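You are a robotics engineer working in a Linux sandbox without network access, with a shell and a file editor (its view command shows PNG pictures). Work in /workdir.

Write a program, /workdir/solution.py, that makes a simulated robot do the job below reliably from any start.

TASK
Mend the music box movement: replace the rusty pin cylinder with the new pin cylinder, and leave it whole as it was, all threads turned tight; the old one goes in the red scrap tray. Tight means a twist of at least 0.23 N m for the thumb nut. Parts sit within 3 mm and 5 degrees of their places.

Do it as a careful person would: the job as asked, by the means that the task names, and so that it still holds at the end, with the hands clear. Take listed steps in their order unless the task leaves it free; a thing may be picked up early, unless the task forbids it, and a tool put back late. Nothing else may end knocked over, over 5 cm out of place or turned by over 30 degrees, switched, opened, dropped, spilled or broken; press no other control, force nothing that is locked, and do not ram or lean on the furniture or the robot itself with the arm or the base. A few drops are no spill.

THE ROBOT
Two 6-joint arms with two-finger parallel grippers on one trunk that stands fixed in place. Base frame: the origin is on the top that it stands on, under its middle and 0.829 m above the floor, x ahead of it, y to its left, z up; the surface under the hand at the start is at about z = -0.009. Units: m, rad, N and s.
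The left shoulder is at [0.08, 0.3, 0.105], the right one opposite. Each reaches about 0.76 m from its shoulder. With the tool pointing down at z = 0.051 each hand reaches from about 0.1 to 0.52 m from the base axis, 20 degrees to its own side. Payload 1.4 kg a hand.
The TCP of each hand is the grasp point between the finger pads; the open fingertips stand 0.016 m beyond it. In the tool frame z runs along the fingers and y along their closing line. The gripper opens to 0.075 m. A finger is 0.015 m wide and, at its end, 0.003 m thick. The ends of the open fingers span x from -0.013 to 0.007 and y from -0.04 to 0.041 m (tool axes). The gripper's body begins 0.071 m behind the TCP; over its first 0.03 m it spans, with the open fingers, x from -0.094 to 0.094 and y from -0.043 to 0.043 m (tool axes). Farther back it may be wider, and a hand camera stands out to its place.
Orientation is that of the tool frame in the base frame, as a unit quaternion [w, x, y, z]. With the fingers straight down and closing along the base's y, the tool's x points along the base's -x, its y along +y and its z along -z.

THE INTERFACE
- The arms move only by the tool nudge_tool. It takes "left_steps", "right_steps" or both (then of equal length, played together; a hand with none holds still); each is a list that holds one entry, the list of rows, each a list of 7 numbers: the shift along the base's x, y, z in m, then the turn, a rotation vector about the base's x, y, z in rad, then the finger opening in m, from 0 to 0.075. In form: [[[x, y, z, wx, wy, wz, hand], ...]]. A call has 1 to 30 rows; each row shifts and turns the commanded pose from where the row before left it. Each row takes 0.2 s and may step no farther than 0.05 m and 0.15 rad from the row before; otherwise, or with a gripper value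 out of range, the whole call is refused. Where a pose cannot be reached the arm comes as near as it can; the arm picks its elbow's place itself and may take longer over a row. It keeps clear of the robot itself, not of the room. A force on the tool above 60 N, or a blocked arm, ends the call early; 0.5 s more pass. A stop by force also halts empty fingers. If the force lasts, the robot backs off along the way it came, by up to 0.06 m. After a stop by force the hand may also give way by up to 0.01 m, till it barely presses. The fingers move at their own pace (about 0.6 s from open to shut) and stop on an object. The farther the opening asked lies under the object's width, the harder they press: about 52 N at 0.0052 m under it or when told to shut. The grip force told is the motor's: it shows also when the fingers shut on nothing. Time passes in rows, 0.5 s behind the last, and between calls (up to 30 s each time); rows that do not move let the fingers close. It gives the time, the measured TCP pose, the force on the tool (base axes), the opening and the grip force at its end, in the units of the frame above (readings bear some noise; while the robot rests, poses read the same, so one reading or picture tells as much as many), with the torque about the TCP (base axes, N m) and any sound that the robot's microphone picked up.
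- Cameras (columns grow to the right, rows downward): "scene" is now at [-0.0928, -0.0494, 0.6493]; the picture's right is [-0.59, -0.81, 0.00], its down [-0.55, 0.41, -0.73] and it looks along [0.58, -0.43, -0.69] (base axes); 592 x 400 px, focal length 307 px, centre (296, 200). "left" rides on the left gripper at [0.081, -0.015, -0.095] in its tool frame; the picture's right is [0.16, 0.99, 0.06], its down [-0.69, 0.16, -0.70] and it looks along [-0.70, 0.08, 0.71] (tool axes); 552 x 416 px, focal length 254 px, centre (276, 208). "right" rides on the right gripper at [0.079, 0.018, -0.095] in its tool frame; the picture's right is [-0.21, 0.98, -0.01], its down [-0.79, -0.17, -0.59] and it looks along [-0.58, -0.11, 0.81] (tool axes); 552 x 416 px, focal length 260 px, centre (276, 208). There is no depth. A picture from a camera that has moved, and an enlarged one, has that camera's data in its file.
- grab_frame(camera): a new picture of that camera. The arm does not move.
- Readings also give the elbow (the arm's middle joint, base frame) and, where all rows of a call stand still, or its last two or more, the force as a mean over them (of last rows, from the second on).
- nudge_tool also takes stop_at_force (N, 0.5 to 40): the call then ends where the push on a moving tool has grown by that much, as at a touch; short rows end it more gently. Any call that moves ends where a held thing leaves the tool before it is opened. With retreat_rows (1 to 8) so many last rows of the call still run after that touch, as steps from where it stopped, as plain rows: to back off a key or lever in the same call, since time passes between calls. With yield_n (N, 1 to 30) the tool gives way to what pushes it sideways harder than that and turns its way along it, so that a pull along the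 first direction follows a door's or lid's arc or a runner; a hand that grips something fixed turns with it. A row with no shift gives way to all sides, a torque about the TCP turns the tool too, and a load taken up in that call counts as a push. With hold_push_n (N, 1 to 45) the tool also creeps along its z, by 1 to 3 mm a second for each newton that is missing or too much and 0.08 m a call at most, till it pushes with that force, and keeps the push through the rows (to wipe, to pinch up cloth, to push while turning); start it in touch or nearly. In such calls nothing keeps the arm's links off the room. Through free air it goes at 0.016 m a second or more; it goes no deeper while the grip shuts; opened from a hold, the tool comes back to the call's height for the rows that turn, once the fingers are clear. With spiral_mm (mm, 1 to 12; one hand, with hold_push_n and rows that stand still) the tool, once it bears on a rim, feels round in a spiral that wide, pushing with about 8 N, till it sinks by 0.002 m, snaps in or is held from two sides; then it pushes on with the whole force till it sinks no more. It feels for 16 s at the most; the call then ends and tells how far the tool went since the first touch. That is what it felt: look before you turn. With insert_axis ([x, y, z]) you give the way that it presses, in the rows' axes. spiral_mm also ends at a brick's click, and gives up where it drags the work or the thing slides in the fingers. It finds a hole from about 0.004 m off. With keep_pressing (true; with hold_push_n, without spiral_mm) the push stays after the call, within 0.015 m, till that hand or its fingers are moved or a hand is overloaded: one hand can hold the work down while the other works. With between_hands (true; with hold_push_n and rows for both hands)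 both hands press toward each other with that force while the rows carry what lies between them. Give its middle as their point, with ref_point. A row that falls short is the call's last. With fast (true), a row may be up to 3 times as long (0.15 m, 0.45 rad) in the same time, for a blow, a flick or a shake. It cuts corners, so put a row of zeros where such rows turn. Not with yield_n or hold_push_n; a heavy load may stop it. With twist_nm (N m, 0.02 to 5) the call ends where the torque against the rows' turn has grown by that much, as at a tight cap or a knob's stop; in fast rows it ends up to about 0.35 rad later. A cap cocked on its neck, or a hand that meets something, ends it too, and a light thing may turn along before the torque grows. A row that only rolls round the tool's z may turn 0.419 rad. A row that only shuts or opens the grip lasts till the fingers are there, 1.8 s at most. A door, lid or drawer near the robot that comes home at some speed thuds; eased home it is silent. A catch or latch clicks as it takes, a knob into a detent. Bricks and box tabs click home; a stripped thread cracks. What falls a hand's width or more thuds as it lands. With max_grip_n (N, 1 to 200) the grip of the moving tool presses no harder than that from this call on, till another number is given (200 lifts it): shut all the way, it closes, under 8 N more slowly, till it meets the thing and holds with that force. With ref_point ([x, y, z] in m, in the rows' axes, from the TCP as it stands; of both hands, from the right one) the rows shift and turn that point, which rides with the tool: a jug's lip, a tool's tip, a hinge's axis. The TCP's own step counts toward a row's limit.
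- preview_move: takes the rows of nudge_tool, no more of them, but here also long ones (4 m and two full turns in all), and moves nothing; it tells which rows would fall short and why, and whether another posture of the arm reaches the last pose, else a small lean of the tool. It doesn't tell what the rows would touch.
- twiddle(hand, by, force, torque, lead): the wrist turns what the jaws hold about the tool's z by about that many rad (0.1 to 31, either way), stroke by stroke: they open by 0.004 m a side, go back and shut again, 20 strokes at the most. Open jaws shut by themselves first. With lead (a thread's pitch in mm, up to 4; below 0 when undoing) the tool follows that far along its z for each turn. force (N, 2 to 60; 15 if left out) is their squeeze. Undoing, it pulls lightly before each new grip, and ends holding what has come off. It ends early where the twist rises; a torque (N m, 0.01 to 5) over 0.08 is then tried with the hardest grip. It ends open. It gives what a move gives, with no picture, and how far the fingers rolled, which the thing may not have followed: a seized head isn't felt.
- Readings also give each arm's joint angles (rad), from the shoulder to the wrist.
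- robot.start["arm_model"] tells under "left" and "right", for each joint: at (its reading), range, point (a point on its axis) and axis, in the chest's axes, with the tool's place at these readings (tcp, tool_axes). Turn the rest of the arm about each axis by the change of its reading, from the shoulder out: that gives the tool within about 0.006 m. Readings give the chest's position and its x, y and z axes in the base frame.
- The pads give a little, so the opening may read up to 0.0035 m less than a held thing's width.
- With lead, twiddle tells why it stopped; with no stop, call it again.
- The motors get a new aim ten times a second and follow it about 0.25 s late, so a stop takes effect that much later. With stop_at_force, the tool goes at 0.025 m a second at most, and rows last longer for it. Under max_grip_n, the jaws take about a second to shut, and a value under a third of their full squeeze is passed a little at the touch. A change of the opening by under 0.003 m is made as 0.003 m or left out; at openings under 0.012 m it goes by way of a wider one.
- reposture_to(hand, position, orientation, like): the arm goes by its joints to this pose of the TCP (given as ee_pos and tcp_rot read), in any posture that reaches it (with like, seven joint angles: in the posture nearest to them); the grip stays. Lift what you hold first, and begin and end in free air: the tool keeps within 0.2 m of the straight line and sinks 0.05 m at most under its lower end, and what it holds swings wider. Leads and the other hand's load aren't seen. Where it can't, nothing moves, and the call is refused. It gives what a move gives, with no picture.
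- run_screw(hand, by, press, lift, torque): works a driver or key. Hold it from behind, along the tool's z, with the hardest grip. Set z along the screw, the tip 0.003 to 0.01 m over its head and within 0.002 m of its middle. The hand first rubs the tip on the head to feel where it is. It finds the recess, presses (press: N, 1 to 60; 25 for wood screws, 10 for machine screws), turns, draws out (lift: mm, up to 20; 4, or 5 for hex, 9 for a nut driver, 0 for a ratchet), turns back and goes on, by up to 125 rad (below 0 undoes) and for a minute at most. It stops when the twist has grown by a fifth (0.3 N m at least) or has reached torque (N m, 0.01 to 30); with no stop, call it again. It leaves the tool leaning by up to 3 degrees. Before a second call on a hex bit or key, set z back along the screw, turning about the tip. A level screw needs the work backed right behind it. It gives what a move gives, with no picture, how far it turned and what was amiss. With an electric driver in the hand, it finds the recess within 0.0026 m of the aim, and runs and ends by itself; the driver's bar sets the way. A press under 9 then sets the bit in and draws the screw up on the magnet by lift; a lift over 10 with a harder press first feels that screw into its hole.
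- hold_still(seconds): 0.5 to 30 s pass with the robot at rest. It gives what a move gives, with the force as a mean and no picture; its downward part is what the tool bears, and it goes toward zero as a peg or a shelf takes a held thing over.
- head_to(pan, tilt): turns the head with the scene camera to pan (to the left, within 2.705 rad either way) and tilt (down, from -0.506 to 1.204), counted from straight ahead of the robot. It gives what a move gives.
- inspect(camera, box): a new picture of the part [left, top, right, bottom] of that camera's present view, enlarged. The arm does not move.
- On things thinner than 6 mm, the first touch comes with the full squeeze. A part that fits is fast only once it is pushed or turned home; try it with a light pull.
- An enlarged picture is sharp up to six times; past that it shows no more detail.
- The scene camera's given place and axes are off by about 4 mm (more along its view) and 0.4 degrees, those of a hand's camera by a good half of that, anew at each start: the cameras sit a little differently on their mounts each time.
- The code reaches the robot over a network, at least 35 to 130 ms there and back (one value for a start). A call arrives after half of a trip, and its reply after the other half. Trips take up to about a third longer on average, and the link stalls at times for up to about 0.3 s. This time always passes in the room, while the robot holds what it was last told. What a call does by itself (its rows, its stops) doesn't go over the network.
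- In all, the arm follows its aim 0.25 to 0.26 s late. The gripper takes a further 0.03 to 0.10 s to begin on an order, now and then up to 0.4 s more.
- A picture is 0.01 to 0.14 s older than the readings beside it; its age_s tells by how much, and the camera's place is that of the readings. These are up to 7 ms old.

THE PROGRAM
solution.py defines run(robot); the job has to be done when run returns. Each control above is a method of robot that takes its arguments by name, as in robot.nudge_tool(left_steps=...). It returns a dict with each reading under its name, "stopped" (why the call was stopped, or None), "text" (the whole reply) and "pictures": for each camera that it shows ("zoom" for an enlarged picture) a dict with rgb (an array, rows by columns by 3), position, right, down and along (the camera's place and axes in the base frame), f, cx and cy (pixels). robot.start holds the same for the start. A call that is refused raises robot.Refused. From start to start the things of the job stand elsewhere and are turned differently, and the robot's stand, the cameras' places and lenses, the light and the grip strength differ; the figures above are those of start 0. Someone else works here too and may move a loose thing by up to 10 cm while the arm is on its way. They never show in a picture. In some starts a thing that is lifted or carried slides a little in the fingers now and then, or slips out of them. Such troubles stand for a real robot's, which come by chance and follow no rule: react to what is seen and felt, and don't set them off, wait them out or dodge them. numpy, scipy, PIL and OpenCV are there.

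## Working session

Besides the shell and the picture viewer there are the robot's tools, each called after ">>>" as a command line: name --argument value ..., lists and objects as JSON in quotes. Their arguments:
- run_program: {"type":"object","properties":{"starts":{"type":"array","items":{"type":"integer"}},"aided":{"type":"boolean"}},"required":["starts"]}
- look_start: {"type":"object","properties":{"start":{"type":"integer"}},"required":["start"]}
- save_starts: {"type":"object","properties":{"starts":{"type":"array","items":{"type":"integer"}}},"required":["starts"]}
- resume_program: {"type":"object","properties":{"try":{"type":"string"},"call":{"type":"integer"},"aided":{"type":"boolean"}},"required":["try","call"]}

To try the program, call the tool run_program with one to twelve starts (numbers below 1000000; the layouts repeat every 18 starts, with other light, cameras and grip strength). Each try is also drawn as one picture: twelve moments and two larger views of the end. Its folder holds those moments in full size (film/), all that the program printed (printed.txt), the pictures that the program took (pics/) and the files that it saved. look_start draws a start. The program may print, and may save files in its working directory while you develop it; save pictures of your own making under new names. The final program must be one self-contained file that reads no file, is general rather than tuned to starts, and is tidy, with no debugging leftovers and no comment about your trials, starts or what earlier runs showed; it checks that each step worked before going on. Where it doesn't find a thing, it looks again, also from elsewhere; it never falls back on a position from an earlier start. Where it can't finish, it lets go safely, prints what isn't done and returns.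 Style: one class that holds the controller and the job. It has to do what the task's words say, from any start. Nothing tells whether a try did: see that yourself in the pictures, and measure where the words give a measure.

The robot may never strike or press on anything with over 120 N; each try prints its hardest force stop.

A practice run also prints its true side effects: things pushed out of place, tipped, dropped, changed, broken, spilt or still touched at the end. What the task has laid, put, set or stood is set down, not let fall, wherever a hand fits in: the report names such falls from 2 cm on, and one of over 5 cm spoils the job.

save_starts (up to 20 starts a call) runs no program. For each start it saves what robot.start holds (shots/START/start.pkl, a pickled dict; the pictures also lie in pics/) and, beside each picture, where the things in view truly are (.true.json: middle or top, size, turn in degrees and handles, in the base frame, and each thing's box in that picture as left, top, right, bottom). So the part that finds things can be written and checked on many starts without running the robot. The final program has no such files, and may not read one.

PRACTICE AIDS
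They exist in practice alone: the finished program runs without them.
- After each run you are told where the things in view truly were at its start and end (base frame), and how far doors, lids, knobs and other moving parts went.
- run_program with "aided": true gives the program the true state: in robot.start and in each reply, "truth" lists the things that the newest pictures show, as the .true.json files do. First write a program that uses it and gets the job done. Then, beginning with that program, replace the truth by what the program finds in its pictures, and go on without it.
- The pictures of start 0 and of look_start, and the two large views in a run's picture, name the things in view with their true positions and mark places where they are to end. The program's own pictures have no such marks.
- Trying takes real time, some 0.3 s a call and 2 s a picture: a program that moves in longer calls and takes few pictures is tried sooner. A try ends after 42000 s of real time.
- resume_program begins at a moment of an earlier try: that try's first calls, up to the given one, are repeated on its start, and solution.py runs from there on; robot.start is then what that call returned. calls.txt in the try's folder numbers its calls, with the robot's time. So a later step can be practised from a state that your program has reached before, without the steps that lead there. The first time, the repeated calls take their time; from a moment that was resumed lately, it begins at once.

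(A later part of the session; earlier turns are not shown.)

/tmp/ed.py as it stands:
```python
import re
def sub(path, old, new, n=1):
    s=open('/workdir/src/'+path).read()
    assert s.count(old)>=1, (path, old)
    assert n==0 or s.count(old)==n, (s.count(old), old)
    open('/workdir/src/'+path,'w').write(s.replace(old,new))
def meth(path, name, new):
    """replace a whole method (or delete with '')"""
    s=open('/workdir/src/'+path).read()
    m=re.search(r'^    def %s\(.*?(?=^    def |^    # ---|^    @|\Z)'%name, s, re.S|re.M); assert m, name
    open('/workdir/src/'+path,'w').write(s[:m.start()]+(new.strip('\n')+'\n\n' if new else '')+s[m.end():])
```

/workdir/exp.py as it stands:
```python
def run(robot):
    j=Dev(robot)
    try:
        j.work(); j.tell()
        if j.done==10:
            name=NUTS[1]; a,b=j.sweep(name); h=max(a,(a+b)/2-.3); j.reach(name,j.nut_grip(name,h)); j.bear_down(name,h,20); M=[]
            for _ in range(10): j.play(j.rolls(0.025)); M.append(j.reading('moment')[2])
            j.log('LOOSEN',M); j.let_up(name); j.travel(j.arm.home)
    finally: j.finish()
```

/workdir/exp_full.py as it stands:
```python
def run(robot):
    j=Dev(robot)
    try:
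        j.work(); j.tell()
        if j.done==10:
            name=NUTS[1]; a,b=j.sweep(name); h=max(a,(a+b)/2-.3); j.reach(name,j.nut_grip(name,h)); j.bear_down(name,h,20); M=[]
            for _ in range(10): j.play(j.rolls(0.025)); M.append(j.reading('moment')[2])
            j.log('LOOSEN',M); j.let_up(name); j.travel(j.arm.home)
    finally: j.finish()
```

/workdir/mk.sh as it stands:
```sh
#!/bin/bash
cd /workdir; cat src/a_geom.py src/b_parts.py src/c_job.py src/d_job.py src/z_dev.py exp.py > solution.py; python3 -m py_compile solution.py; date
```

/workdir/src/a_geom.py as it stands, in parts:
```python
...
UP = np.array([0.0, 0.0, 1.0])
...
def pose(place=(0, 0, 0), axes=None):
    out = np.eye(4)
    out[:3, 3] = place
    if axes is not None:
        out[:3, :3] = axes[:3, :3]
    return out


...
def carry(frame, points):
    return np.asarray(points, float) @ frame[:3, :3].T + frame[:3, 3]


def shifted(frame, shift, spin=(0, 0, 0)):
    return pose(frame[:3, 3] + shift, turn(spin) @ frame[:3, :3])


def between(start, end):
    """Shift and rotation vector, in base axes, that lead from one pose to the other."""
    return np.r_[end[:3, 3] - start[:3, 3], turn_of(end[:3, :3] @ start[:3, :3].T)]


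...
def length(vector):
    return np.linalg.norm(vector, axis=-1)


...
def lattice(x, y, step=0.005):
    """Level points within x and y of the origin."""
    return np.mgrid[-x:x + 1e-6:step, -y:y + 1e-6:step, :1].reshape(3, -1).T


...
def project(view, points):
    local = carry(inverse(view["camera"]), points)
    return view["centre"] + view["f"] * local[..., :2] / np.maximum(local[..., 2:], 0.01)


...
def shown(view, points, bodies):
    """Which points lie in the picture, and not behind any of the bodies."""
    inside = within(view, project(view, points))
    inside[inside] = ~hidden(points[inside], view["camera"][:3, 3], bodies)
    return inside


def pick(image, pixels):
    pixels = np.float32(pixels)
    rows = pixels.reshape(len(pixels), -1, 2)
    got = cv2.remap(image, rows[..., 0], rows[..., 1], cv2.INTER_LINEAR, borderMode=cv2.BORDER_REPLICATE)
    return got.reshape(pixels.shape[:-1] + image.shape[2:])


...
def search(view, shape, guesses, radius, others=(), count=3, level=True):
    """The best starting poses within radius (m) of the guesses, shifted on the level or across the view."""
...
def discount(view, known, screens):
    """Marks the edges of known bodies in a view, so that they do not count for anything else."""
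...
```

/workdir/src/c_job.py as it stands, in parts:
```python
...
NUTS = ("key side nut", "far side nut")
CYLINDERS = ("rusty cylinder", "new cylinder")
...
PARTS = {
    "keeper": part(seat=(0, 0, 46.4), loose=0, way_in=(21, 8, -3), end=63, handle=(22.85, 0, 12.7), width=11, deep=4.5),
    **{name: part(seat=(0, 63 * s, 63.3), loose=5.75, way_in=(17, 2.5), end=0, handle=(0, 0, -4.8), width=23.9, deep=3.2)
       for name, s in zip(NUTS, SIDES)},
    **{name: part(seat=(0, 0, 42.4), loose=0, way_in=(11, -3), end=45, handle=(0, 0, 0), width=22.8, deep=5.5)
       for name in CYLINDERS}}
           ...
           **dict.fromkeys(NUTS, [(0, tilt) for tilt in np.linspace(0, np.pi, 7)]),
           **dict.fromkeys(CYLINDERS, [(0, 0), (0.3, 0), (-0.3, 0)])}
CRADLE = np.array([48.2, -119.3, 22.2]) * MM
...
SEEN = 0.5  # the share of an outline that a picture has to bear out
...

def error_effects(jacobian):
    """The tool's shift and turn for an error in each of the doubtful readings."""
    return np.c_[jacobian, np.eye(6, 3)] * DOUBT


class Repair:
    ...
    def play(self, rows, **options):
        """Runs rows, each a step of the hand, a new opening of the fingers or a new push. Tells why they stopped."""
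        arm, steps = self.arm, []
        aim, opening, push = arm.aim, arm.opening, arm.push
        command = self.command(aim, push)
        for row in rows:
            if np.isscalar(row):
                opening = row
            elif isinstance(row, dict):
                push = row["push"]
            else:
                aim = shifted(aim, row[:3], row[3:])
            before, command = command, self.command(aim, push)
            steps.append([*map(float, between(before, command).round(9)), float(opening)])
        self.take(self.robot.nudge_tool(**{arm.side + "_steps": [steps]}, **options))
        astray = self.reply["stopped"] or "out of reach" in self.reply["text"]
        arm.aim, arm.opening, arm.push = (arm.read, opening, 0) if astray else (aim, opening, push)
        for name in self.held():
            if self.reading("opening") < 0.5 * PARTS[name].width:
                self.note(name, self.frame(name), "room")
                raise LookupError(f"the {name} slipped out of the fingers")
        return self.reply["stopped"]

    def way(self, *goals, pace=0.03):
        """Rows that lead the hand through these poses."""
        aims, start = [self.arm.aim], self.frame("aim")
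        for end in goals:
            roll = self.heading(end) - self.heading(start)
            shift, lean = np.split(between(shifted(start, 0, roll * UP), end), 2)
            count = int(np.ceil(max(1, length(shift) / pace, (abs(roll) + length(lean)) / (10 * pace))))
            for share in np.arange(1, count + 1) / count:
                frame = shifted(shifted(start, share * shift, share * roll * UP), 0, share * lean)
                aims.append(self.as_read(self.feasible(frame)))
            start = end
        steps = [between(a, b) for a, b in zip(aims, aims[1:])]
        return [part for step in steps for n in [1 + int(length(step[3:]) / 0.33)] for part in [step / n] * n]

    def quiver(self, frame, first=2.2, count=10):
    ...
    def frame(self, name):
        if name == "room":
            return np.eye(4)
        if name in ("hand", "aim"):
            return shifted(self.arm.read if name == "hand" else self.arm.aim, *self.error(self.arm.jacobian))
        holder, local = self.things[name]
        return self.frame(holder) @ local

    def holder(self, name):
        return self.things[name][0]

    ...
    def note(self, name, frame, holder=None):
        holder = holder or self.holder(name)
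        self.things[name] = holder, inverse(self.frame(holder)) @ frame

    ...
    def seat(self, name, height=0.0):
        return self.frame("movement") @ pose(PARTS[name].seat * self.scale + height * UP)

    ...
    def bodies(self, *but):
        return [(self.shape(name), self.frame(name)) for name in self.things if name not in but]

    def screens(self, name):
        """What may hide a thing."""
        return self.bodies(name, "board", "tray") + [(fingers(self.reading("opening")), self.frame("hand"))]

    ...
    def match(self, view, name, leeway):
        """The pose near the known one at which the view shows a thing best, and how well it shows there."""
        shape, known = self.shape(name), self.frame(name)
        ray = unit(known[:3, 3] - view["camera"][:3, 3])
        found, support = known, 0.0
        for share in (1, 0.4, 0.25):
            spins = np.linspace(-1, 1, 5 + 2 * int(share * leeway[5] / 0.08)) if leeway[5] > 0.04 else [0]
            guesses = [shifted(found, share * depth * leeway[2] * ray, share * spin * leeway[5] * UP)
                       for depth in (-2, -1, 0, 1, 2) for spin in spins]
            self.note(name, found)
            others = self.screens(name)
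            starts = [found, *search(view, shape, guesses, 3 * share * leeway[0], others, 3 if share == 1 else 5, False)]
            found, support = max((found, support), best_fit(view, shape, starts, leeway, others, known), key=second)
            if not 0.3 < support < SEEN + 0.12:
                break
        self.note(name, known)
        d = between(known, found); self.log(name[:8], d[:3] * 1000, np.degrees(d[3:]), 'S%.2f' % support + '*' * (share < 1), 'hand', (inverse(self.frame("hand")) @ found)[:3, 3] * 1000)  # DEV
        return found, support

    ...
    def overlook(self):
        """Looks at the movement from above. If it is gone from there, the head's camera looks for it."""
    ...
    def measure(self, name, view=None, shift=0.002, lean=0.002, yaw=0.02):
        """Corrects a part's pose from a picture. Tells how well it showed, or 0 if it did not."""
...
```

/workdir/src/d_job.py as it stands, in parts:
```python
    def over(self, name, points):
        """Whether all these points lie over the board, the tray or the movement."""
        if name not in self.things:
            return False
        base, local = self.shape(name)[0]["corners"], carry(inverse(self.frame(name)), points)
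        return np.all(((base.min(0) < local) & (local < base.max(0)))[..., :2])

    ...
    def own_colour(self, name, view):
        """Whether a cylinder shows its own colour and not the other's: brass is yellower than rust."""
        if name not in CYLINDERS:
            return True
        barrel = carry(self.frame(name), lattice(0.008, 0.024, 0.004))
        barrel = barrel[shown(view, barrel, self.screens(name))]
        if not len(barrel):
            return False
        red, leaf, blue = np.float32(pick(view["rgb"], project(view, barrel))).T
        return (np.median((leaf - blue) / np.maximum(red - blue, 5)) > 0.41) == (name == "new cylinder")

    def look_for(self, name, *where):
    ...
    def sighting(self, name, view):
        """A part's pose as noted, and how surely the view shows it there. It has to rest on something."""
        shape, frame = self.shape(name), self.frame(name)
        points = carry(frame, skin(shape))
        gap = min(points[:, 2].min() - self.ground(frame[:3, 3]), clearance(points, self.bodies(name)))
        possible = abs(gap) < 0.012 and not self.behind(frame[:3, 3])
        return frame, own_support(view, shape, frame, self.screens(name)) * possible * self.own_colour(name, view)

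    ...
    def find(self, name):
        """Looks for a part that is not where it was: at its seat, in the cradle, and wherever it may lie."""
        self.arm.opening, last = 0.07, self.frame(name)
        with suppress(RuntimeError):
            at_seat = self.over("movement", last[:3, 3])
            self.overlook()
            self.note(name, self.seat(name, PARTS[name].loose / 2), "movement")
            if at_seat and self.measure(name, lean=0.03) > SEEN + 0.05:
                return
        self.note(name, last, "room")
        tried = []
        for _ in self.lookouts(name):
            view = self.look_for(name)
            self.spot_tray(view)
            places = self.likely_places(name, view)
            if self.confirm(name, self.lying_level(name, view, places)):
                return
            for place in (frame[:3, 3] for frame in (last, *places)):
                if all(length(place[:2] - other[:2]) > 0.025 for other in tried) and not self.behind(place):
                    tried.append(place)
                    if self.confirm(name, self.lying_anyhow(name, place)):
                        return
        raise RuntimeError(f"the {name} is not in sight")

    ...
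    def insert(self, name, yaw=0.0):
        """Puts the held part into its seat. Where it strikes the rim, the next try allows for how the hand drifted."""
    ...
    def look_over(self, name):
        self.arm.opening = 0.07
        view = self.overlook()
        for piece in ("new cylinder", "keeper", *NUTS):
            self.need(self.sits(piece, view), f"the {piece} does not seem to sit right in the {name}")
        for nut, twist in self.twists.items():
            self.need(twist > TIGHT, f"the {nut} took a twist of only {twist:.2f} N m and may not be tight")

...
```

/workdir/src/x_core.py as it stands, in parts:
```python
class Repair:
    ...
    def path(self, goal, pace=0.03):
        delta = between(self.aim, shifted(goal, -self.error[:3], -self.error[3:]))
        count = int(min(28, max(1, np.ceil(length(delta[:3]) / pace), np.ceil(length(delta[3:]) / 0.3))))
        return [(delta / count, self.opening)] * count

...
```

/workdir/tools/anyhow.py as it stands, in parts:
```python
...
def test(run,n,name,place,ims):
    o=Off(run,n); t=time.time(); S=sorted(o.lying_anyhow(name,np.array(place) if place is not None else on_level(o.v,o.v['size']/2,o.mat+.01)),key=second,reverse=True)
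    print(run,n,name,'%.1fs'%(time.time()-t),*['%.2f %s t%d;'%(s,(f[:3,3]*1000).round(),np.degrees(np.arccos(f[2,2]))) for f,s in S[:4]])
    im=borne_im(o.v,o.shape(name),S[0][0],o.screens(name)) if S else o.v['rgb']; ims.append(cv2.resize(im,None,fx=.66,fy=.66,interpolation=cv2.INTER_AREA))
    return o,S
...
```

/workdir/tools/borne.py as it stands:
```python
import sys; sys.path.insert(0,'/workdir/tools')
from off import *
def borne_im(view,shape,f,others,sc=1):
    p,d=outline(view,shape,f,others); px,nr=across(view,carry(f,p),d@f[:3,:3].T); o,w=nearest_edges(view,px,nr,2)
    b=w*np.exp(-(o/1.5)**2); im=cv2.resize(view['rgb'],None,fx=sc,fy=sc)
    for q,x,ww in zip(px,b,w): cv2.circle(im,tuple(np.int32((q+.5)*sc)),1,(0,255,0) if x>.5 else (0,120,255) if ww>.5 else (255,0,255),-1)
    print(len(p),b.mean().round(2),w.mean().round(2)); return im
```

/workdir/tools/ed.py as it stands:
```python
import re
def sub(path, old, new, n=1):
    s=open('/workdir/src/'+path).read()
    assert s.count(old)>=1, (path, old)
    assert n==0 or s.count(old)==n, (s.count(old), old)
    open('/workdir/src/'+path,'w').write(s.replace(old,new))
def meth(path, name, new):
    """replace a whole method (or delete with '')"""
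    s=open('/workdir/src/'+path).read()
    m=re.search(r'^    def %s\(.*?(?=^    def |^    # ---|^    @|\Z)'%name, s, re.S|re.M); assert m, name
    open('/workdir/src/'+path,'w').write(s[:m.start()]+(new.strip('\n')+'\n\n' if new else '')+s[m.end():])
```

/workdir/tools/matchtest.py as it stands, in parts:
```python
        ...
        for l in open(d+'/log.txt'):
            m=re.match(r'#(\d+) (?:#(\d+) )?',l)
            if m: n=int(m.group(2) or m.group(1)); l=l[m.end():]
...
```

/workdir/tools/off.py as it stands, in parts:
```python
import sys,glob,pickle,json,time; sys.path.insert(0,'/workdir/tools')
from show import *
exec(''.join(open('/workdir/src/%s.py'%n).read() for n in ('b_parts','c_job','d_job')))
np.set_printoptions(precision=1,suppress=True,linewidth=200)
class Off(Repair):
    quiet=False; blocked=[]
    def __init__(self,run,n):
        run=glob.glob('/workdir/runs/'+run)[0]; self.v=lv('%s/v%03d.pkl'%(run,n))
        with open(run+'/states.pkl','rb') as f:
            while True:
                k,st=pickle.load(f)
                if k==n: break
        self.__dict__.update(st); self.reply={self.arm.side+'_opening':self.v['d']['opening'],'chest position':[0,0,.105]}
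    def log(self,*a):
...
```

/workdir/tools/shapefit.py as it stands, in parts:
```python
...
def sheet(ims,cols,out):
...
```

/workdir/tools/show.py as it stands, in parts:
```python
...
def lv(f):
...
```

```bash
cd /workdir && python3 - <<'E'
import sys; sys.path.insert(0,'tools')
from ed import *
sub('c_job.py','''            guesses = [shifted(found, share * depth * leeway[2] * ray, share * spin * leeway[5] * UP)
                       for depth in (-2, -1, 0, 1, 2) for spin in spins]
            self.note(name, found)
            others = self.screens(name)
            starts = [found, *search(view, shape, guesses, 3 * share * leeway[0], others, 3 if share == 1 else 5, False)]
''','''            self.note(name, found)
            others, starts = self.screens(name), [found]
            for depth in np.arange(-2, 3) * share * leeway[2]:
                guesses = [shifted(found, depth * ray, share * spin * leeway[5] * UP) for spin in spins]
                starts += search(view, shape, guesses, 3 * share * leeway[0], others, 2, False)
''')
E
./lgs 036_start39 82 160 135 | grep -vE "^#[0-9]+ (movement|tray|board)|^key side|^Traceback" | sed -E 's/ r=\[[^]]*\] \[[^]]*\]//; s/ Mz [-0-9.]+//' | head -90
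```

```text
#82 ends [0.74 0.61] [276.1 -175.9 3.7] tilt 179 own 0.62
FOUND key side nut 82 [276.1 -175.9 3.7] tilt 179
TRUE thumb [370 -21 67] y-105 t0; thumb [283 -174 13] y95 t180;
 #83 n10 op38 -> [271.8 -161.9 57.1] [-20.3 -35.5 -37.9] F [0 0 2] op 39.0 0 
#84 key side [2.1 -0.3 0.3] [-0.4 -0.2 0] S0.63 hand [22.7 0.3 42.2]
 #85 n12 op38 -> [274.8 -162.7 27] [-21.5 -36.6 -38.3] F [0 0 2] op 39.0 0 
 #86 n12 op38 -> [275.2 -162.9 26.6] [-21.8 -36.1 -37.9] F [-1 -2 2] op 39.0 0 
 #87 n12 op38 -> [275.2 -162.7 26.3] [-21.7 -36.2 -37.7] F [-1 0 5] op 39.0 0 
#88 key side [0.3 -0.6 -0.1] S0.61* hand [5.4 0 17.4]
 #89 n12 op38 -> [275.4 -162.6 26.4] [-21.6 -36.3 -37.6] F [-2 0 4] op 39.0 0 
#90 key side [-0.1 0 0.1] S0.62* hand [5.5 -0.2 17.3]
 #91 n12 op38 -> [275.4 -162.4 26.6] [-21.2 -36.2 -37.4] F [-1 0 4] op 39.0 0 
 #92 n12 op38 -> [275.7 -162.3 26.2] [-21.4 -35.9 -37.5] F [-1 0 5] op 39.0 0 
#93 key side [0 0.2 -0.4] S0.61* hand [5.4 -0.6 17.4]
 #94 n12 op38 -> [276 -162.4 26.3] [-21.2 -35.9 -37.4] F [-2 -2 6] op 39.0 0 
#95 key side [0.1 -0.2 -0.1] S0.61* hand [5.4 -0.8 17.5]
 #96 n12 op38 -> [276.1 -162.4 26.2] [-21.4 -36 -37.5] F [-2 1 6] op 39.0 0 
#97 key side [-0.1 0.2 0] S0.63 hand [5.6 -0.8 17.2]
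 #98 n12 op38 -> [276.3 -162.4 26.4] [-21.3 -35.9 -37.5] F [-2 1 6] op 39.0 0 
#99 key side [0 -0.1 0] S0.63 hand [5.8 -0.8 17.1]
 #100 g40 n1 op0 -> [275.7 -163.1 26.1] [-21.4 -35.8 -37.3] F [-2 -1 6] op 23.4 40 
 #101 n9 op0 -> [269.9 -163.8 27.4] [-20.8 -34.1 -36.9] F [0 -2 -2] op 23.1 39 
#102 key side [-1.2 0.9 0.4] [0.2 0.5 0] S0.66 hand [6.6 0.1 16]
parking keeper [-68 80] gap 14.1 0 lean 0 yaw 4
parking key side nut [-68 70] gap 14.0 0 lean -138 yaw -175
 #103 n22 op0 -> [239.3 -102 111.5] [7.1 -41.1 -173.8] F [1 -4 -4] op 23.1 39 
#104 key side [0 0 0.3] [0.2 -0.1 0] S0.63 hand [6.8 0.1 15.8]
parking keeper [-68 80] gap 15.4 0 lean 0 yaw 3
parking key side nut [-72 70] gap 14.5 0 lean -138 yaw -176
 #106 n5 op0 -> [235.7 -95.4 45.7] [7.3 -41 -173.8] F [-1 0 3] op 23.1 39 
#107 key side [0 0 0.6] [0.3 -0.2 0] S0.61* hand [7.2 0.1 15.3]
 #108 n6 op0 -> [238.2 -92 30.6] [8.1 -42.7 -174] F [0 -2 4] op 23.1 39 
 #109 n2 op38 -> [237.1 -86.4 34] [10.1 -43.5 -173.6] F [-2 2 7] op 38.1 0 
 #110 n3 op38 -> [236 -95.1 53.7] [8.6 -43.3 -173.6] F [1 0 -3] op 38.2 0 
#111 key side [-1.1 2.7 -0.3] [0.1 -2 0] S0.23 hand [-8 -4.1 33.7]
LookupError: the key side nut is not where it was
 #112 n16 op70 -> [348.2 -80.4 115.5] [0.7 -0.5 37.5] F [2 2 1] op 70.2 0 
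 #114 n5 op70 -> [259.4 -92.1 117.9] [1.2 -0.8 45.9] F [3 2 1] op 70.2 0 
 #116 n3 op70 -> [258.9 -91.7 117.9] [1.3 -0.8 46.1] F [2 2 2] op 70.2 0 
#117 sighting [245.1 -98.8 16.7] tilt 89 0.66
 #118 n3 op70 -> [249.1 -89.9 116.8] [1.1 -0.8 47.5] F [3 2 2] op 70.2 0 
#119 ends [0.51 0.54] [254.5 -97 17.1] tilt 89 own 0.54
FOUND key side nut 119 [254.5 -97 17.1] tilt 89
TRUE thumb [370 -21 67] y-105 t0; thumb [255 -97 19] y-79 t90;
 #120 n7 op38 -> [252.7 -90.6 114.9] [-2.2 16.1 15.3] F [-4 -2 -1] op 38.2 0 ['right hand 
#121 key side [-1.8 -2 1] [-0.1 0.5 0] S0.59* hand [-33.4 -0.8 88.1]
 #122 n14 op38 -> [250.3 -89 37.2] [-1 19.8 11.1] F [-2 1 0] op 38.2 0 
 #123 n12 op38 -> [249.8 -90 35.2] [-1.1 19.9 11.6] F [-2 1 2] op 38.1 0 
 #124 n12 op38 -> [250 -90.4 34.4] [-1.5 19.5 11.8] F [-4 0 0] op 38.1 0 
#125 key side [1.6 -0.6 -1.7] S0.54* hand [-13.5 -2.1 11.5]
 #126 n1 op38 -> [251 -90.5 50.7] [-1.8 19.8 11.9] F [-1 0 -3] op 38.2 0 
 #127 n12 op38 -> [262.7 -93.2 48.7] [-1.7 17.3 11.6] F [1 2 0] op 38.2 0 
 #128 n12 op38 -> [259.9 -92 51.3] [-1.6 17.4 11.7] F [-2 -2 0] op 38.2 0 
 #129 n12 op38 -> [258.2 -93.1 52.8] [-1.6 18 11.6] F [-1 0 -1] op 38.2 0 
 #130 n12 op38 -> [250 -93.6 39.3] [-2 19.5 11.8] F [-1 0 2] op 38.2 0 
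 #131 n12 op38 -> [249.2 -94 35.7] [-2.1 19.8 11.8] F [-2 0 1] op 38.2 0 
 #132 n12 op38 -> [249 -93.3 33.5] [-2 19.6 11.3] F [-4 0 0] op 38.2 0 
#133 key side [0.8 0.7 -0.5] S0.56* hand [-15.6 1.2 10.5]
 #134 n1 op38 -> [255.1 -89.8 47] [-1.3 18.1 11.5] F [-2 -1 -3] op 38.2 0 
 #135 n12 op38 -> [266.2 -87.4 47.2] [-0.5 15.6 12.4] F [-2 -3 -1] op 38.2 0 
 #136 n12 op38 -> [264.1 -88.9 49.6] [-1 16.8 12.2] F [-1 -1 -1] op 38.2 0 
 #137 n12 op38 -> [260.7 -90.7 51.6] [-1.4 17.4 12.1] F [1 1 0] op 38.2 0 
 #138 n12 op38 -> [259.3 -90.3 41.3] [-1.2 16.9 11.7] F [-1 1 6] op 38.2 0 
#139 key side [-1.4 0.4 0.2] S0.51* hand [-6.2 0.6 21.5]
 #140 n2 op38 -> [258.5 -91.3 59.9] [-1.7 17.4 11.5] F [-1 0 -2] op 38.2 0 
 #141 n12 op38 -> [257.1 -90.7 54] [-1.3 17.7 11.9] F [0 0 0] op 38.2 0 
 #142 n12 op38 -> [250.9 -90 34.8] [-1.3 19.1 11.9] F [-2 0 1] op 38.2 0 
 #143 n12 op38 -> [250.2 -90.4 33.6] [-1.5 19.7 11.8] F [-2 1 1] op 38.1 0 
 #144 n12 op38 -> [250.9 -90.6 32.8] [-1.6 19.2 11.8] F [-2 2 2] op 38.1 0 
#145 key side [1.3 -0.5 -0.1] S0.50* hand [-12.9 -1.4 10.4]
 #146 n12 op38 -> [251.4 -90.8 33.6] [-1.6 19.8 11.8] F [-2 2 3] op 38.1 0 
 #147 n12 op38 -> [252.1 -90.9 32.6] [-1.7 19.2 12] F [-4 2 2] op 38.0 0 
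#148 key side [1.1 -0.2 -0.5] S0.52* hand [-13 -1.4 10.8]
 #149 n12 op38 -> [252.4 -91.2 32.6] [-1.4 19.3 11.9] F [-4 1 2] op 38.0 0 
#150 key side [0.3 0.1 -0.1] S0.49* hand [-13 -1 11.1]
LookupError: the key side nut is not where it was
 #151 n8 op70 -> [361.4 -81.3 116] [3.9 -3.5 36.6] F [-4 -3 -2] op 70.1 0 
movement [10.1 -12.1 -0.7] [-0.2 0 0] S0.62 hand [-8 -21.6 107.4]
 #153 n6 op70 -> [272.5 -89.5 112.8] [4.3 -2.9 46.3] F [4 2 2] op 70.1 0 
 #155 n3 op70 -> [269.1 -88.8 112.8] [5 -3.5 46.6] F [4 2 1] op 70.1 0 
#156 sighting [252.2 -103.1 17.1] tilt 90 0.66
 #157 n3 op70 -> [261.6 -92.6 113.9] [4.7 -3.6 46.8] F [2 2 1] op 70.1 0 
#158 ends [0.55 0.57] [261.6 -101.6 17.9] tilt 89 own 0.57
FOUND key side nut 158 [261.6 -101.6 17.9] tilt 89
TRUE thumb [380 -32 67] y-105 t0; thumb [262 -101 19] y101 t90;
 #159 n7 op38 -> [268.4 -93.6 60.8] [-1 13.9 12.2] F [1 1 1] op 39.6 0 
#160 key side [-1.4 -1.5 -0.3] [-0.1 0.3 0] S0.57* hand [-7.5 0.1 40.4]
```

```bash
cd /workdir && cat > /tmp/t.py <<'E'
import sys,re; sys.path.insert(0,'/workdir/tools')
from off import *
from multiprocessing import Pool
def job(run):
    cv2.setNumThreads(1); t=open('runs/%s/log.txt'%run).read(); out=[]
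    marks={int(a):int(b) for a,b in re.findall(r'===== (\d+) .* after call (\d+)',t)}
    ns=[int(n) for n in re.findall(r'#(\d+) movement',t)]
    for n in [max(k for k in ns if k<=marks[m]) for m in (0,5,6)]+[k for k in ns if marks[4]<k<marks[4]+6]:
        for name in ('keeper',*NUTS,*CYLINDERS):
            j=Off(run,n); j.quiet=True; there=j.holder(name)=='movement'; v=j.v
            for other in CYLINDERS:
                if other!=name and name in CYLINDERS: j.note(other,pose((1,1,0)),'room')
            j.note(name,j.seat(name,PARTS[name].loose/2),'movement'); discount(v,j.bodies(name),j.screens(name))
            s=j.measure(name,v,lean=.03); out.append((name.split()[-1],there,round(s,2),round(float(j.sighting(name,v)[1]),2) if s else 0))
    return out
R={}
with Pool() as p:
    for out in p.map(job,['044_start%d'%s for s in (57,60,62,63,65,67,68,69)]):
        for a,b,c,d in out: R.setdefault((a,b),[]).append((c,d))
for k,r in sorted(R.items()):
    r=sorted(r,key=lambda x:x[1]); print(k,len(r),r[:5] if k[1] else r[-5:])
E
OMP_NUM_THREADS=1 OPENBLAS_NUM_THREADS=1 python3 /tmp/t.py
```

```text
('cylinder', False) 28 [(0.65, 0.0), (0.88, 0.0), (0.69, 0.0), (0.75, 0.0), (0.87, 0.81)]
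('cylinder', True) 24 [(0.87, 0.0), (0.65, 0.44), (0.7, 0.52), (0.75, 0.56), (0.73, 0.57)]
('keeper', False) 10 [(0.0, 0), (0.0, 0), (0.0, 0), (0.0, 0), (0.0, 0)]
('keeper', True) 16 [(0.83, 0.52), (0.67, 0.64), (0.68, 0.7), (0.74, 0.73), (0.76, 0.75)]
('nut', False) 36 [(0.0, 0), (0.0, 0), (0.0, 0), (0.0, 0), (0.0, 0)]
('nut', True) 16 [(0.72, 0.2), (0.85, 0.69), (0.69, 0.7), (0.81, 0.7), (0.73, 0.73)]
```

```bash
cd /workdir && cat > tools/colour.py <<'E'
import sys,re; sys.path.insert(0,'/workdir/tools')
from off import *
def stats(j,name,v):
    barrel = carry(j.frame(name), lattice(0.008, 0.024, 0.002)); barrel = barrel[shown(v, barrel, j.screens(name))]
    if len(barrel)<20: return None
    r,g,b = np.float32(pick(v["rgb"], project(v, barrel))).T
    return np.median((g-b)/np.maximum(r-b,5)), np.median(g/r), np.percentile(g-b,90), np.median(b/np.maximum(g,1))
out={}
for d in sorted(glob.glob('runs/0[34][0-9]_*')):
    try: t=open(d+'/log.txt').read()
    except: continue
    if '===== 0' not in t: continue
    R={c:[] for c in CYLINDERS}; n=0; run=d[5:]
    first=int(re.search(r'#(\d+) movement',t).group(1)); todo=[(first,CYLINDERS[0])]
    for l in t.split('\n'):
        m=re.match(r'#(\d+) (?:#(\d+) )?',l)
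        if m: n=int(m.group(2) or m.group(1)); l=l[m.end():]
        for name in CYLINDERS:
            m=re.match(name[:8]+r' \[.*S(0\.\d+).* hand \[.* (\S+) *\]',l)
            if m and float(m.group(1))>.55 and float(m.group(2))>60: todo.append((n,name))
    for n,name in dict.fromkeys(todo):
        j=Off(run,n); s=stats(j,name,j.v)
        if s: R[name].append(s)
    print(run[:3],run[9:],*[' '.join('%.2f/%d'%(s[0],s[2]) for s in R[c][:3]).replace('0.','.')+' |' for c in CYLINDERS])
E
python3 tools/colour.py
```

```text
030 38 .24/27 .24/28 | .54/93 |
030 39 .25/30 .26/33 .26/32 | .59/100 .68/113 |
030 40 .29/25 .31/30 .31/29 | .66/80 .65/70 .60/98 |
030 41 .25/21 .28/32 .28/33 | .59/104 .66/112 |
030 42 .36/34 .39/44 .39/43 | .66/113 .73/131 |
030 43 .28/26 .30/28 .29/28 | .59/88 .67/98 |
030 44 .36/34 .35/36 .35/37 | .64/97 .76/106 |
030 45 .37/37 .38/38 .38/39 | .69/114 .81/129 |
030 46 .28/30 .27/32 .28/34 | .59/102 .69/107 |
030 48 .21/16 |  |
030 50 .31/37 .31/39 .31/37 | .61/126 .69/121 |
030 52 .23/26 |  |
031 54 .33/30 | .66/108 |
032 38 .24/27 |  |
032 44 .36/34 .35/35 .35/35 | .65/94 .73/109 |
032 52 .23/27 .24/33 | .55/124 |
034 52 .23/27 .24/36 | .55/118 |
036 39 .25/30 .25/30 .25/28 | .62/101 .58/100 |
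039 59 .38/32 .40/46 .40/44 | .68/106 .77/124 |
044 57 .20/18 .21/22 .21/19 | .55/92 .63/96 |
044 58 .23/24 .24/29 .24/29 | .56/91 .65/115 |
044 60 .25/22 .28/29 .28/28 | .57/88 .64/103 |
044 61 .24/27 .25/31 .25/30 | .55/110 .64/121 |
044 62 .28/31 .29/31 .29/31 | .60/86 .67/114 |
044 63 .41/40 .41/38 .41/42 | .74/99 .82/113 |
044 64 .33/46 .35/51 .35/48 | .65/156 .76/149 |
044 65 .22/22 .24/33 .24/34 | .49/121 .49/110 .56/116 |
044 66 .30/30 .33/40 .33/40 | .63/114 .73/113 |
044 67 .25/25 .25/24 .25/25 | .61/109 .70/110 |
044 68 .35/39 .36/45 .36/45 | .61/128 .70/136 |
044 69 .24/23 .25/23 .25/23 | .57/87 .67/95 |
```

```bash
cd /workdir && python3 - <<'E'
import sys; sys.path.insert(0,'tools')
from ed import *
sub('d_job.py','''        return (np.median((leaf - blue) / np.maximum(red - blue, 5)) > 0.41) == (name == "new cylinder")
''','''        hue, shine = np.median((leaf - blue) / np.maximum(red - blue, 5)), np.percentile(leaf - blue, 90)
        return (hue * shine > 28) == (name == "new cylinder")
''')
sub('d_job.py','brass is yellower than rust','brass is yellower and shinier than rust')
sub('d_job.py','''            at_seat = self.over("movement", last[:3, 3])
            self.overlook()
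            self.note(name, self.seat(name, PARTS[name].loose / 2), "movement")
            if at_seat and self.measure(name, lean=0.03) > SEEN + 0.05:
                return
''','''            view = self.overlook()
            self.note(name, self.seat(name, PARTS[name].loose / 2), "movement")
            if self.own_colour(name, view) and self.measure(name, lean=0.03) > SEEN + 0.05:
                return
''')
E
cat > /tmp/t.py <<'E'
import sys,re; sys.path.insert(0,'/workdir/tools')
from off import *
from multiprocessing import Pool
def job(run):
    cv2.setNumThreads(1); t=open('runs/%s/log.txt'%run).read(); out=[]
    marks={int(a):int(b) for a,b in re.findall(r'===== (\d+) .* after call (\d+)',t)}
    ns=[int(n) for n in re.findall(r'#(\d+) movement',t)]
    for n in [max(k for k in ns if k<=marks[m]) for m in (5,6)]+[k for k in ns if marks[4]<k<marks[4]+6 or marks[6]<k<marks[6]+6]:
        for name in ('keeper',*NUTS,CYLINDERS[0]):
            j=Off(run,n); j.quiet=True; v=j.v
            if j.holder(name)=='movement' or name in CYLINDERS and j.holder(CYLINDERS[1])=='movement': continue
            j.note(name,j.seat(name,PARTS[name].loose/2),'movement')
            out.append((name.split()[-1],round(j.match(v,name,[.002]*3+[.03,.03,.02])[1],2)))
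    return out
R={}
with Pool() as p:
    for out in p.map(job,['044_start%d'%s for s in (57,58,60,61,62,63,64,65,66,67,68,69)]):
        for a,c in out: R.setdefault(a,[]).append(c)
for k,r in R.items(): print(k,len(r),sorted(r)[-6:])
E
OMP_NUM_THREADS=1 OPENBLAS_NUM_THREADS=1 python3 /tmp/t.py; ./lgs 036_start39 693 712 120 | grep -v "^ #"; python3 tools/show.py 036_start39 2 1 697 699r
```

```text
keeper 14 [0.34, 0.34, 0.35, 0.36, 0.36, 0.37]
nut 56 [0.28, 0.28, 0.29, 0.29, 0.29, 0.31]
cylinder 2 [0.36, 0.4]
DROP new cylinder 693 [-1.9 -60.5 103.5]
LookupError: test drop
#695 movement [-0.3 -0.1 0.2] [0 0.1 -0.1] S0.71 hand [-14.5 -8.2 115.1]
#696 new cyli [-0.3 -2.5 -1.3] [0 -0.1 0] S0.28 hand [-13.2 -10.3 73.1]
#698 tray 0 []
new cyli [-0.1 3.1 -0.6] [-0.1 0 -0.1] S0.47* hand [15.6 -77.7 96.7]
new cyli [1 -1 0.3] [0 0 -2.2] S0.22 hand [-199.5 48.4 98.4]
new cyli [-0.8 -1.6 0] [0.1 0 -0.8] S0.25 hand [-54 -53.7 102.2]
new cyli [0.9 0 0.6] [0 0 -0.1] S0.11 hand [-92.9 -191.8 101.5]
new cyli [7.7 -3.9 3.5] [-0.1 0 -3.4] S0.18 hand [64.7 -139.6 85]
new cyli [0.5 -0.2 0.1] [-0.1 0 0] S0.47* hand [16.3 -81 96.1]
new cyli [0.2 0.3 0.3] S0.16 hand [-199.4 49.9 98.5]
new cyli [-0.7 -0.4 -0.3] [0.1 0 -0.8] S0.28 hand [-54.6 -52.6 102.5]
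new cyli [0.6 0 0.4] [0 0 0.1] S0.18 hand [-92.6 -191.8 101.7]
new cyli [10.6 4.3 1.4] [-0.3 0 -6.1] S0.22 hand [58.8 -133.2 86.9]
#700 sighting [405.7 -202.3 68.1] tilt 16 0.44
#702 ends [0.3 0.29] [404.7 -212.6 65.6] tilt 15 own 0.00
sighting [406.9 -202.7 66.2] tilt 14 0.39
#704 sighting [432.9 -215 22.2] tilt 1 0.41
#706 ends [0.33 0.32] [433.7 -221.8 23.6] tilt 1 own 0.33
sighting [434.7 -218.6 18.8] tilt 0 0.40
#708 ends [0.34 0.34] [435.7 -220.5 19.7] tilt 1 own 0.34
#710 tray 6 [array([312  -303.8 0.4 81.4 130.8])]
new cyli [2.5 -3 2] [0.4 0 -4.8] S0.35* hand [-1.1 -168.5 105.6]
new cyli [0.1 4 1.6] [0 -0.5 5.8] S0.42* hand [-86.7 108.1 94]
new cyli [3.9 -5.4 3.6] [-0.4 0.1 3.3] S0.26 hand [-0.7 -141.9 103.7]
new cyli [0.4 0.1 0.2] [0 0 -0.6] S0.05 hand [-117.3 -185.4 105.9]
new cyli [9.8 -0.1 5.5] [0.2 0 -2.3] S0.37* hand [-89.2 -9.7 82.4]
new cyli [3.5 0 0.6] [0.2 0 -5.9] S0.39* hand [-2.3 -165.6 107]
new cyli [-0.5 4.4 1.4] [0 -0.5 6.4] S0.38* hand [-86.2 108.6 94.3]
new cyli [3.8 -3.4 2.5] [0 0 1.9] S0.19 hand [-0.7 -139.9 104.8]
new cyli [0.5 0.2 0.2] [0 0 -0.5] S0.06 hand [-117.4 -185.3 105.9]
new cyli [9.7 2.3 5.6] [0.1 0 -2.4] S0.39* hand [-89.1 -7.4 82.2]
#712 sighting [317.3 -498.9 13.8] tilt 4 0.00
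sighting [319.2 -492.1 14.5] tilt 3 0.00Traceback (most recent call last):
  File "/workdir/tools/show.py", line 10, in <module>
    raw=a.endswith('r'); v=lv('%s/v%03d.pkl'%(run,int(a.rstrip('r'))))
                           ~~^^^^^^^^^^^^^^^^^^^^^^^^^^^^^^^^^^^^^^^^^
  File "/workdir/tools/show.py", line 4, in lv
    d=pickle.load(open(f,'rb')); v=d['view']; v['tones']=cv2.GaussianBlur(v['rgb'].astype(np.float32),(0,0),0.7)@TONES; v['d']=d; v['file']=f; return v
                  ~~~~^^^^^^^^
FileNotFoundError: [Errno 2] No such file or directory: '/workdir/runs/036_start39/v697.pkl'
```

View /workdir/pics/a.png

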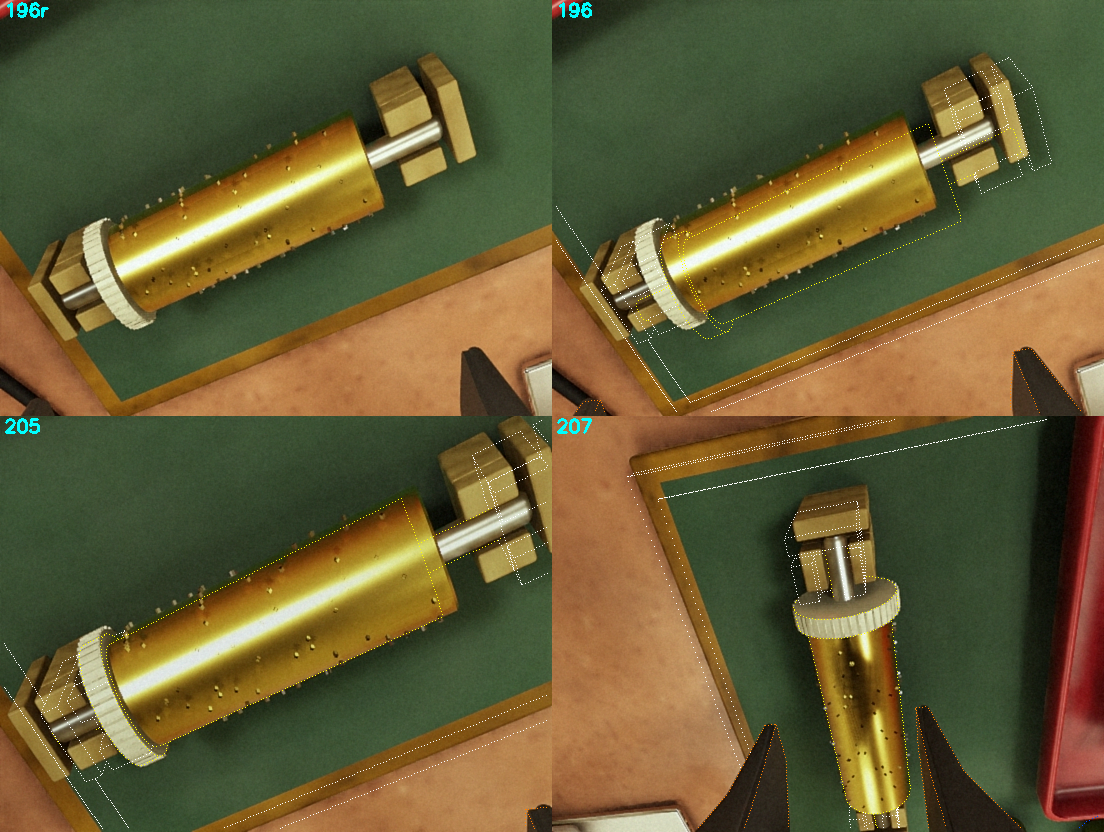

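```bash
cd /workdir && python3 tools/show.py 036_start39 2 1 704r 706; cat tools/anyhow.py | head -30
```

```text
import sys; sys.path.insert(0,'/workdir/tools')
from borne import *
def test(run,n,name,place,ims):
    o=Off(run,n); t=time.time(); S=sorted(o.lying_anyhow(name,np.array(place) if place is not None else on_level(o.v,o.v['size']/2,o.mat+.01)),key=second,reverse=True)
    print(run,n,name,'%.1fs'%(time.time()-t),*['%.2f %s t%d;'%(s,(f[:3,3]*1000).round(),np.degrees(np.arccos(f[2,2]))) for f,s in S[:4]])
    im=borne_im(o.v,o.shape(name),S[0][0],o.screens(name)) if S else o.v['rgb']; ims.append(cv2.resize(im,None,fx=.66,fy=.66,interpolation=cv2.INTER_AREA))
    return o,S
if __name__=='__main__':
    ims=[]
    for n,name in ((69,NUTS[0]),(127,NUTS[1]),(144,'keeper'),(149,'keeper'),(176,'new cylinder')): test('031_start54',n,name,None,ims)
    test('030_start48',145,'keeper',(.245,-.23,0),ims)
    sheet(ims,3,'/workdir/pics/a.png')
```

View /workdir/pics/a.png

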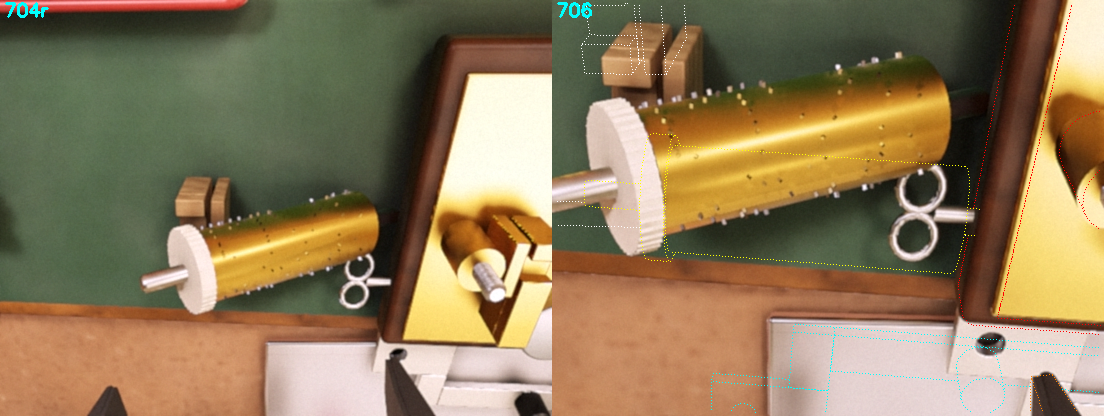

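```bash
cd /workdir && python3 - <<'E'
import sys; sys.path.insert(0,'tools')
from ed import *
sub('c_job.py','[(0, 0), (0.3, 0), (-0.3, 0)])}','[(tilt, 0) for tilt in np.linspace(-0.72, 0.72, 7)])}')
E
cat > /tmp/t.py <<'E'
import sys; sys.path.insert(0,'/workdir/tools')
from anyhow import *
ims=[]
for n in (700,704): test('036_start39',n,'new cylinder',None,ims)
test('031_start54',176,'new cylinder',None,ims)
sheet(ims,3,'/workdir/pics/a.png')
E
python3 /tmp/t.py
```

```text
036_start39 700 new cylinder 6.7s 0.34 [ 376. -150.   38.] t3; 0.32 [ 384. -162.   51.] t7; 0.31 [ 388. -163.   38.] t37; 0.30 [ 387. -169.   38.] t43;
201 0.43 0.47
036_start39 704 new cylinder 3.9s 0.47 [ 412. -227.   39.] t40; 0.39 [ 435. -216.   19.] t0; 0.39 [ 432. -218.   23.] t0; 0.38 [ 434. -209.   20.] t0;
221 0.49 0.69
031_start54 176 new cylinder 5.4s 0.45 [ 352. -261.   61.] t0; 0.45 [ 349. -260.   64.] t9; 0.43 [ 351. -261.   62.] t1; 0.43 [ 348. -253.   66.] t11;
116 0.5 0.59
```

View /workdir/pics/a.png

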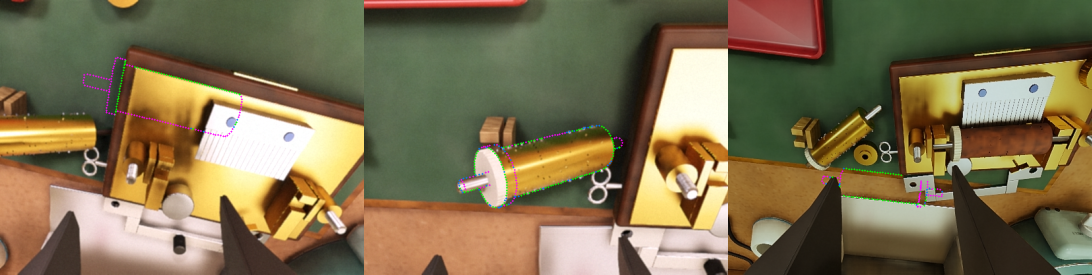

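```bash
cd /workdir && grep -l REFUSED runs/0[34]*/log.txt; cat > /tmp/t.py <<'E'
import re,glob,numpy as np
for d in sorted(glob.glob('runs/03[4-9]*')+glob.glob('runs/04*')):
    try: t=open(d+'/log.txt').read()
    except: continue
    v=[(np.linalg.norm(np.fromstring(a,sep=' ')),np.linalg.norm(np.fromstring(b,sep=' '))) for a,b in re.findall(r'max_g=40 [rl]=\[([^]]*)\] \[([^]]*)\] n2 ',t)]
    F=[np.linalg.norm(np.fromstring(a,sep=' ')) for a in re.findall(r' F \[([^]]*)\]',t)]
    if v: print(d[5:],np.round(np.max(v,0)/[50,8.59],2),'F%d'%max(F),len(re.findall(r"hand [^']*'\]",t)),end='; ')
E
python3 /tmp/t.py; echo; cat runs/044*/log.txt | grep -oE "\['[^]]*\]" | sed -E 's/[0-9.]+/N/g' | sort | uniq -c | sort -rn | head
```

```text
035_start52 [0.85 0.87] F25 0; 036_start39 [0.85 0.82] F25 1; 039_start59 [0.82 0.81] F24 0; 043_start59 [0.68 0.72] F24 0; 044_start57 [0.85 0.83] F25 0; 044_start58 [0.79 0.81] F24 0; 044_start60 [0.61 0.66] F23 0; 044_start61 [0.62 0.69] F23 0; 044_start62 [0.9 0.9] F26 0; 044_start63 [0.68 0.75] F24 0; 044_start64 [0.68 0.71] F24 0; 044_start65 [0.84 0.82] F25 0; 044_start66 [0.76 0.78] F24 0; 044_start67 [0.52 0.6 ] F24 0; 044_start68 [0.71 0.73] F23 0; 044_start69 [0.75 0.81] F24 0; 
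```

```bash
cd /workdir && python3 - <<'E'
import sys; sys.path.insert(0,'tools')
from ed import *
sub('c_job.py','''            steps.append([*map(float, between(before, command).round(9)), float(opening)])
''','''            for step in divided(between(before, command), 3 if options.get("fast") else 1):
                steps.append([*map(float, step.round(9)), float(opening)])
''')
sub('c_job.py','''        steps = [between(a, b) for a, b in zip(aims, aims[1:])]
        return [part for step in steps for n in [1 + int(length(step[3:]) / 0.33)] for part in [step / n] * n]
''','''        return [step for a, b in zip(aims, aims[1:]) for step in divided(between(a, b), 2.2)]
''')
sub('c_job.py','''def error_effects(''','''def divided(step, most):
    """A step in equal parts, each so many plain rows long at most."""
    count = 1 + int(max(length(step[:3]) / 0.0495, length(step[3:]) / 0.1495) / most)
    return [step / count] * count


def error_effects(''')
E
cp exp_full.py exp.py; ./mk.sh
```

```text
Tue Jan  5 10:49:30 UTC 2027
```

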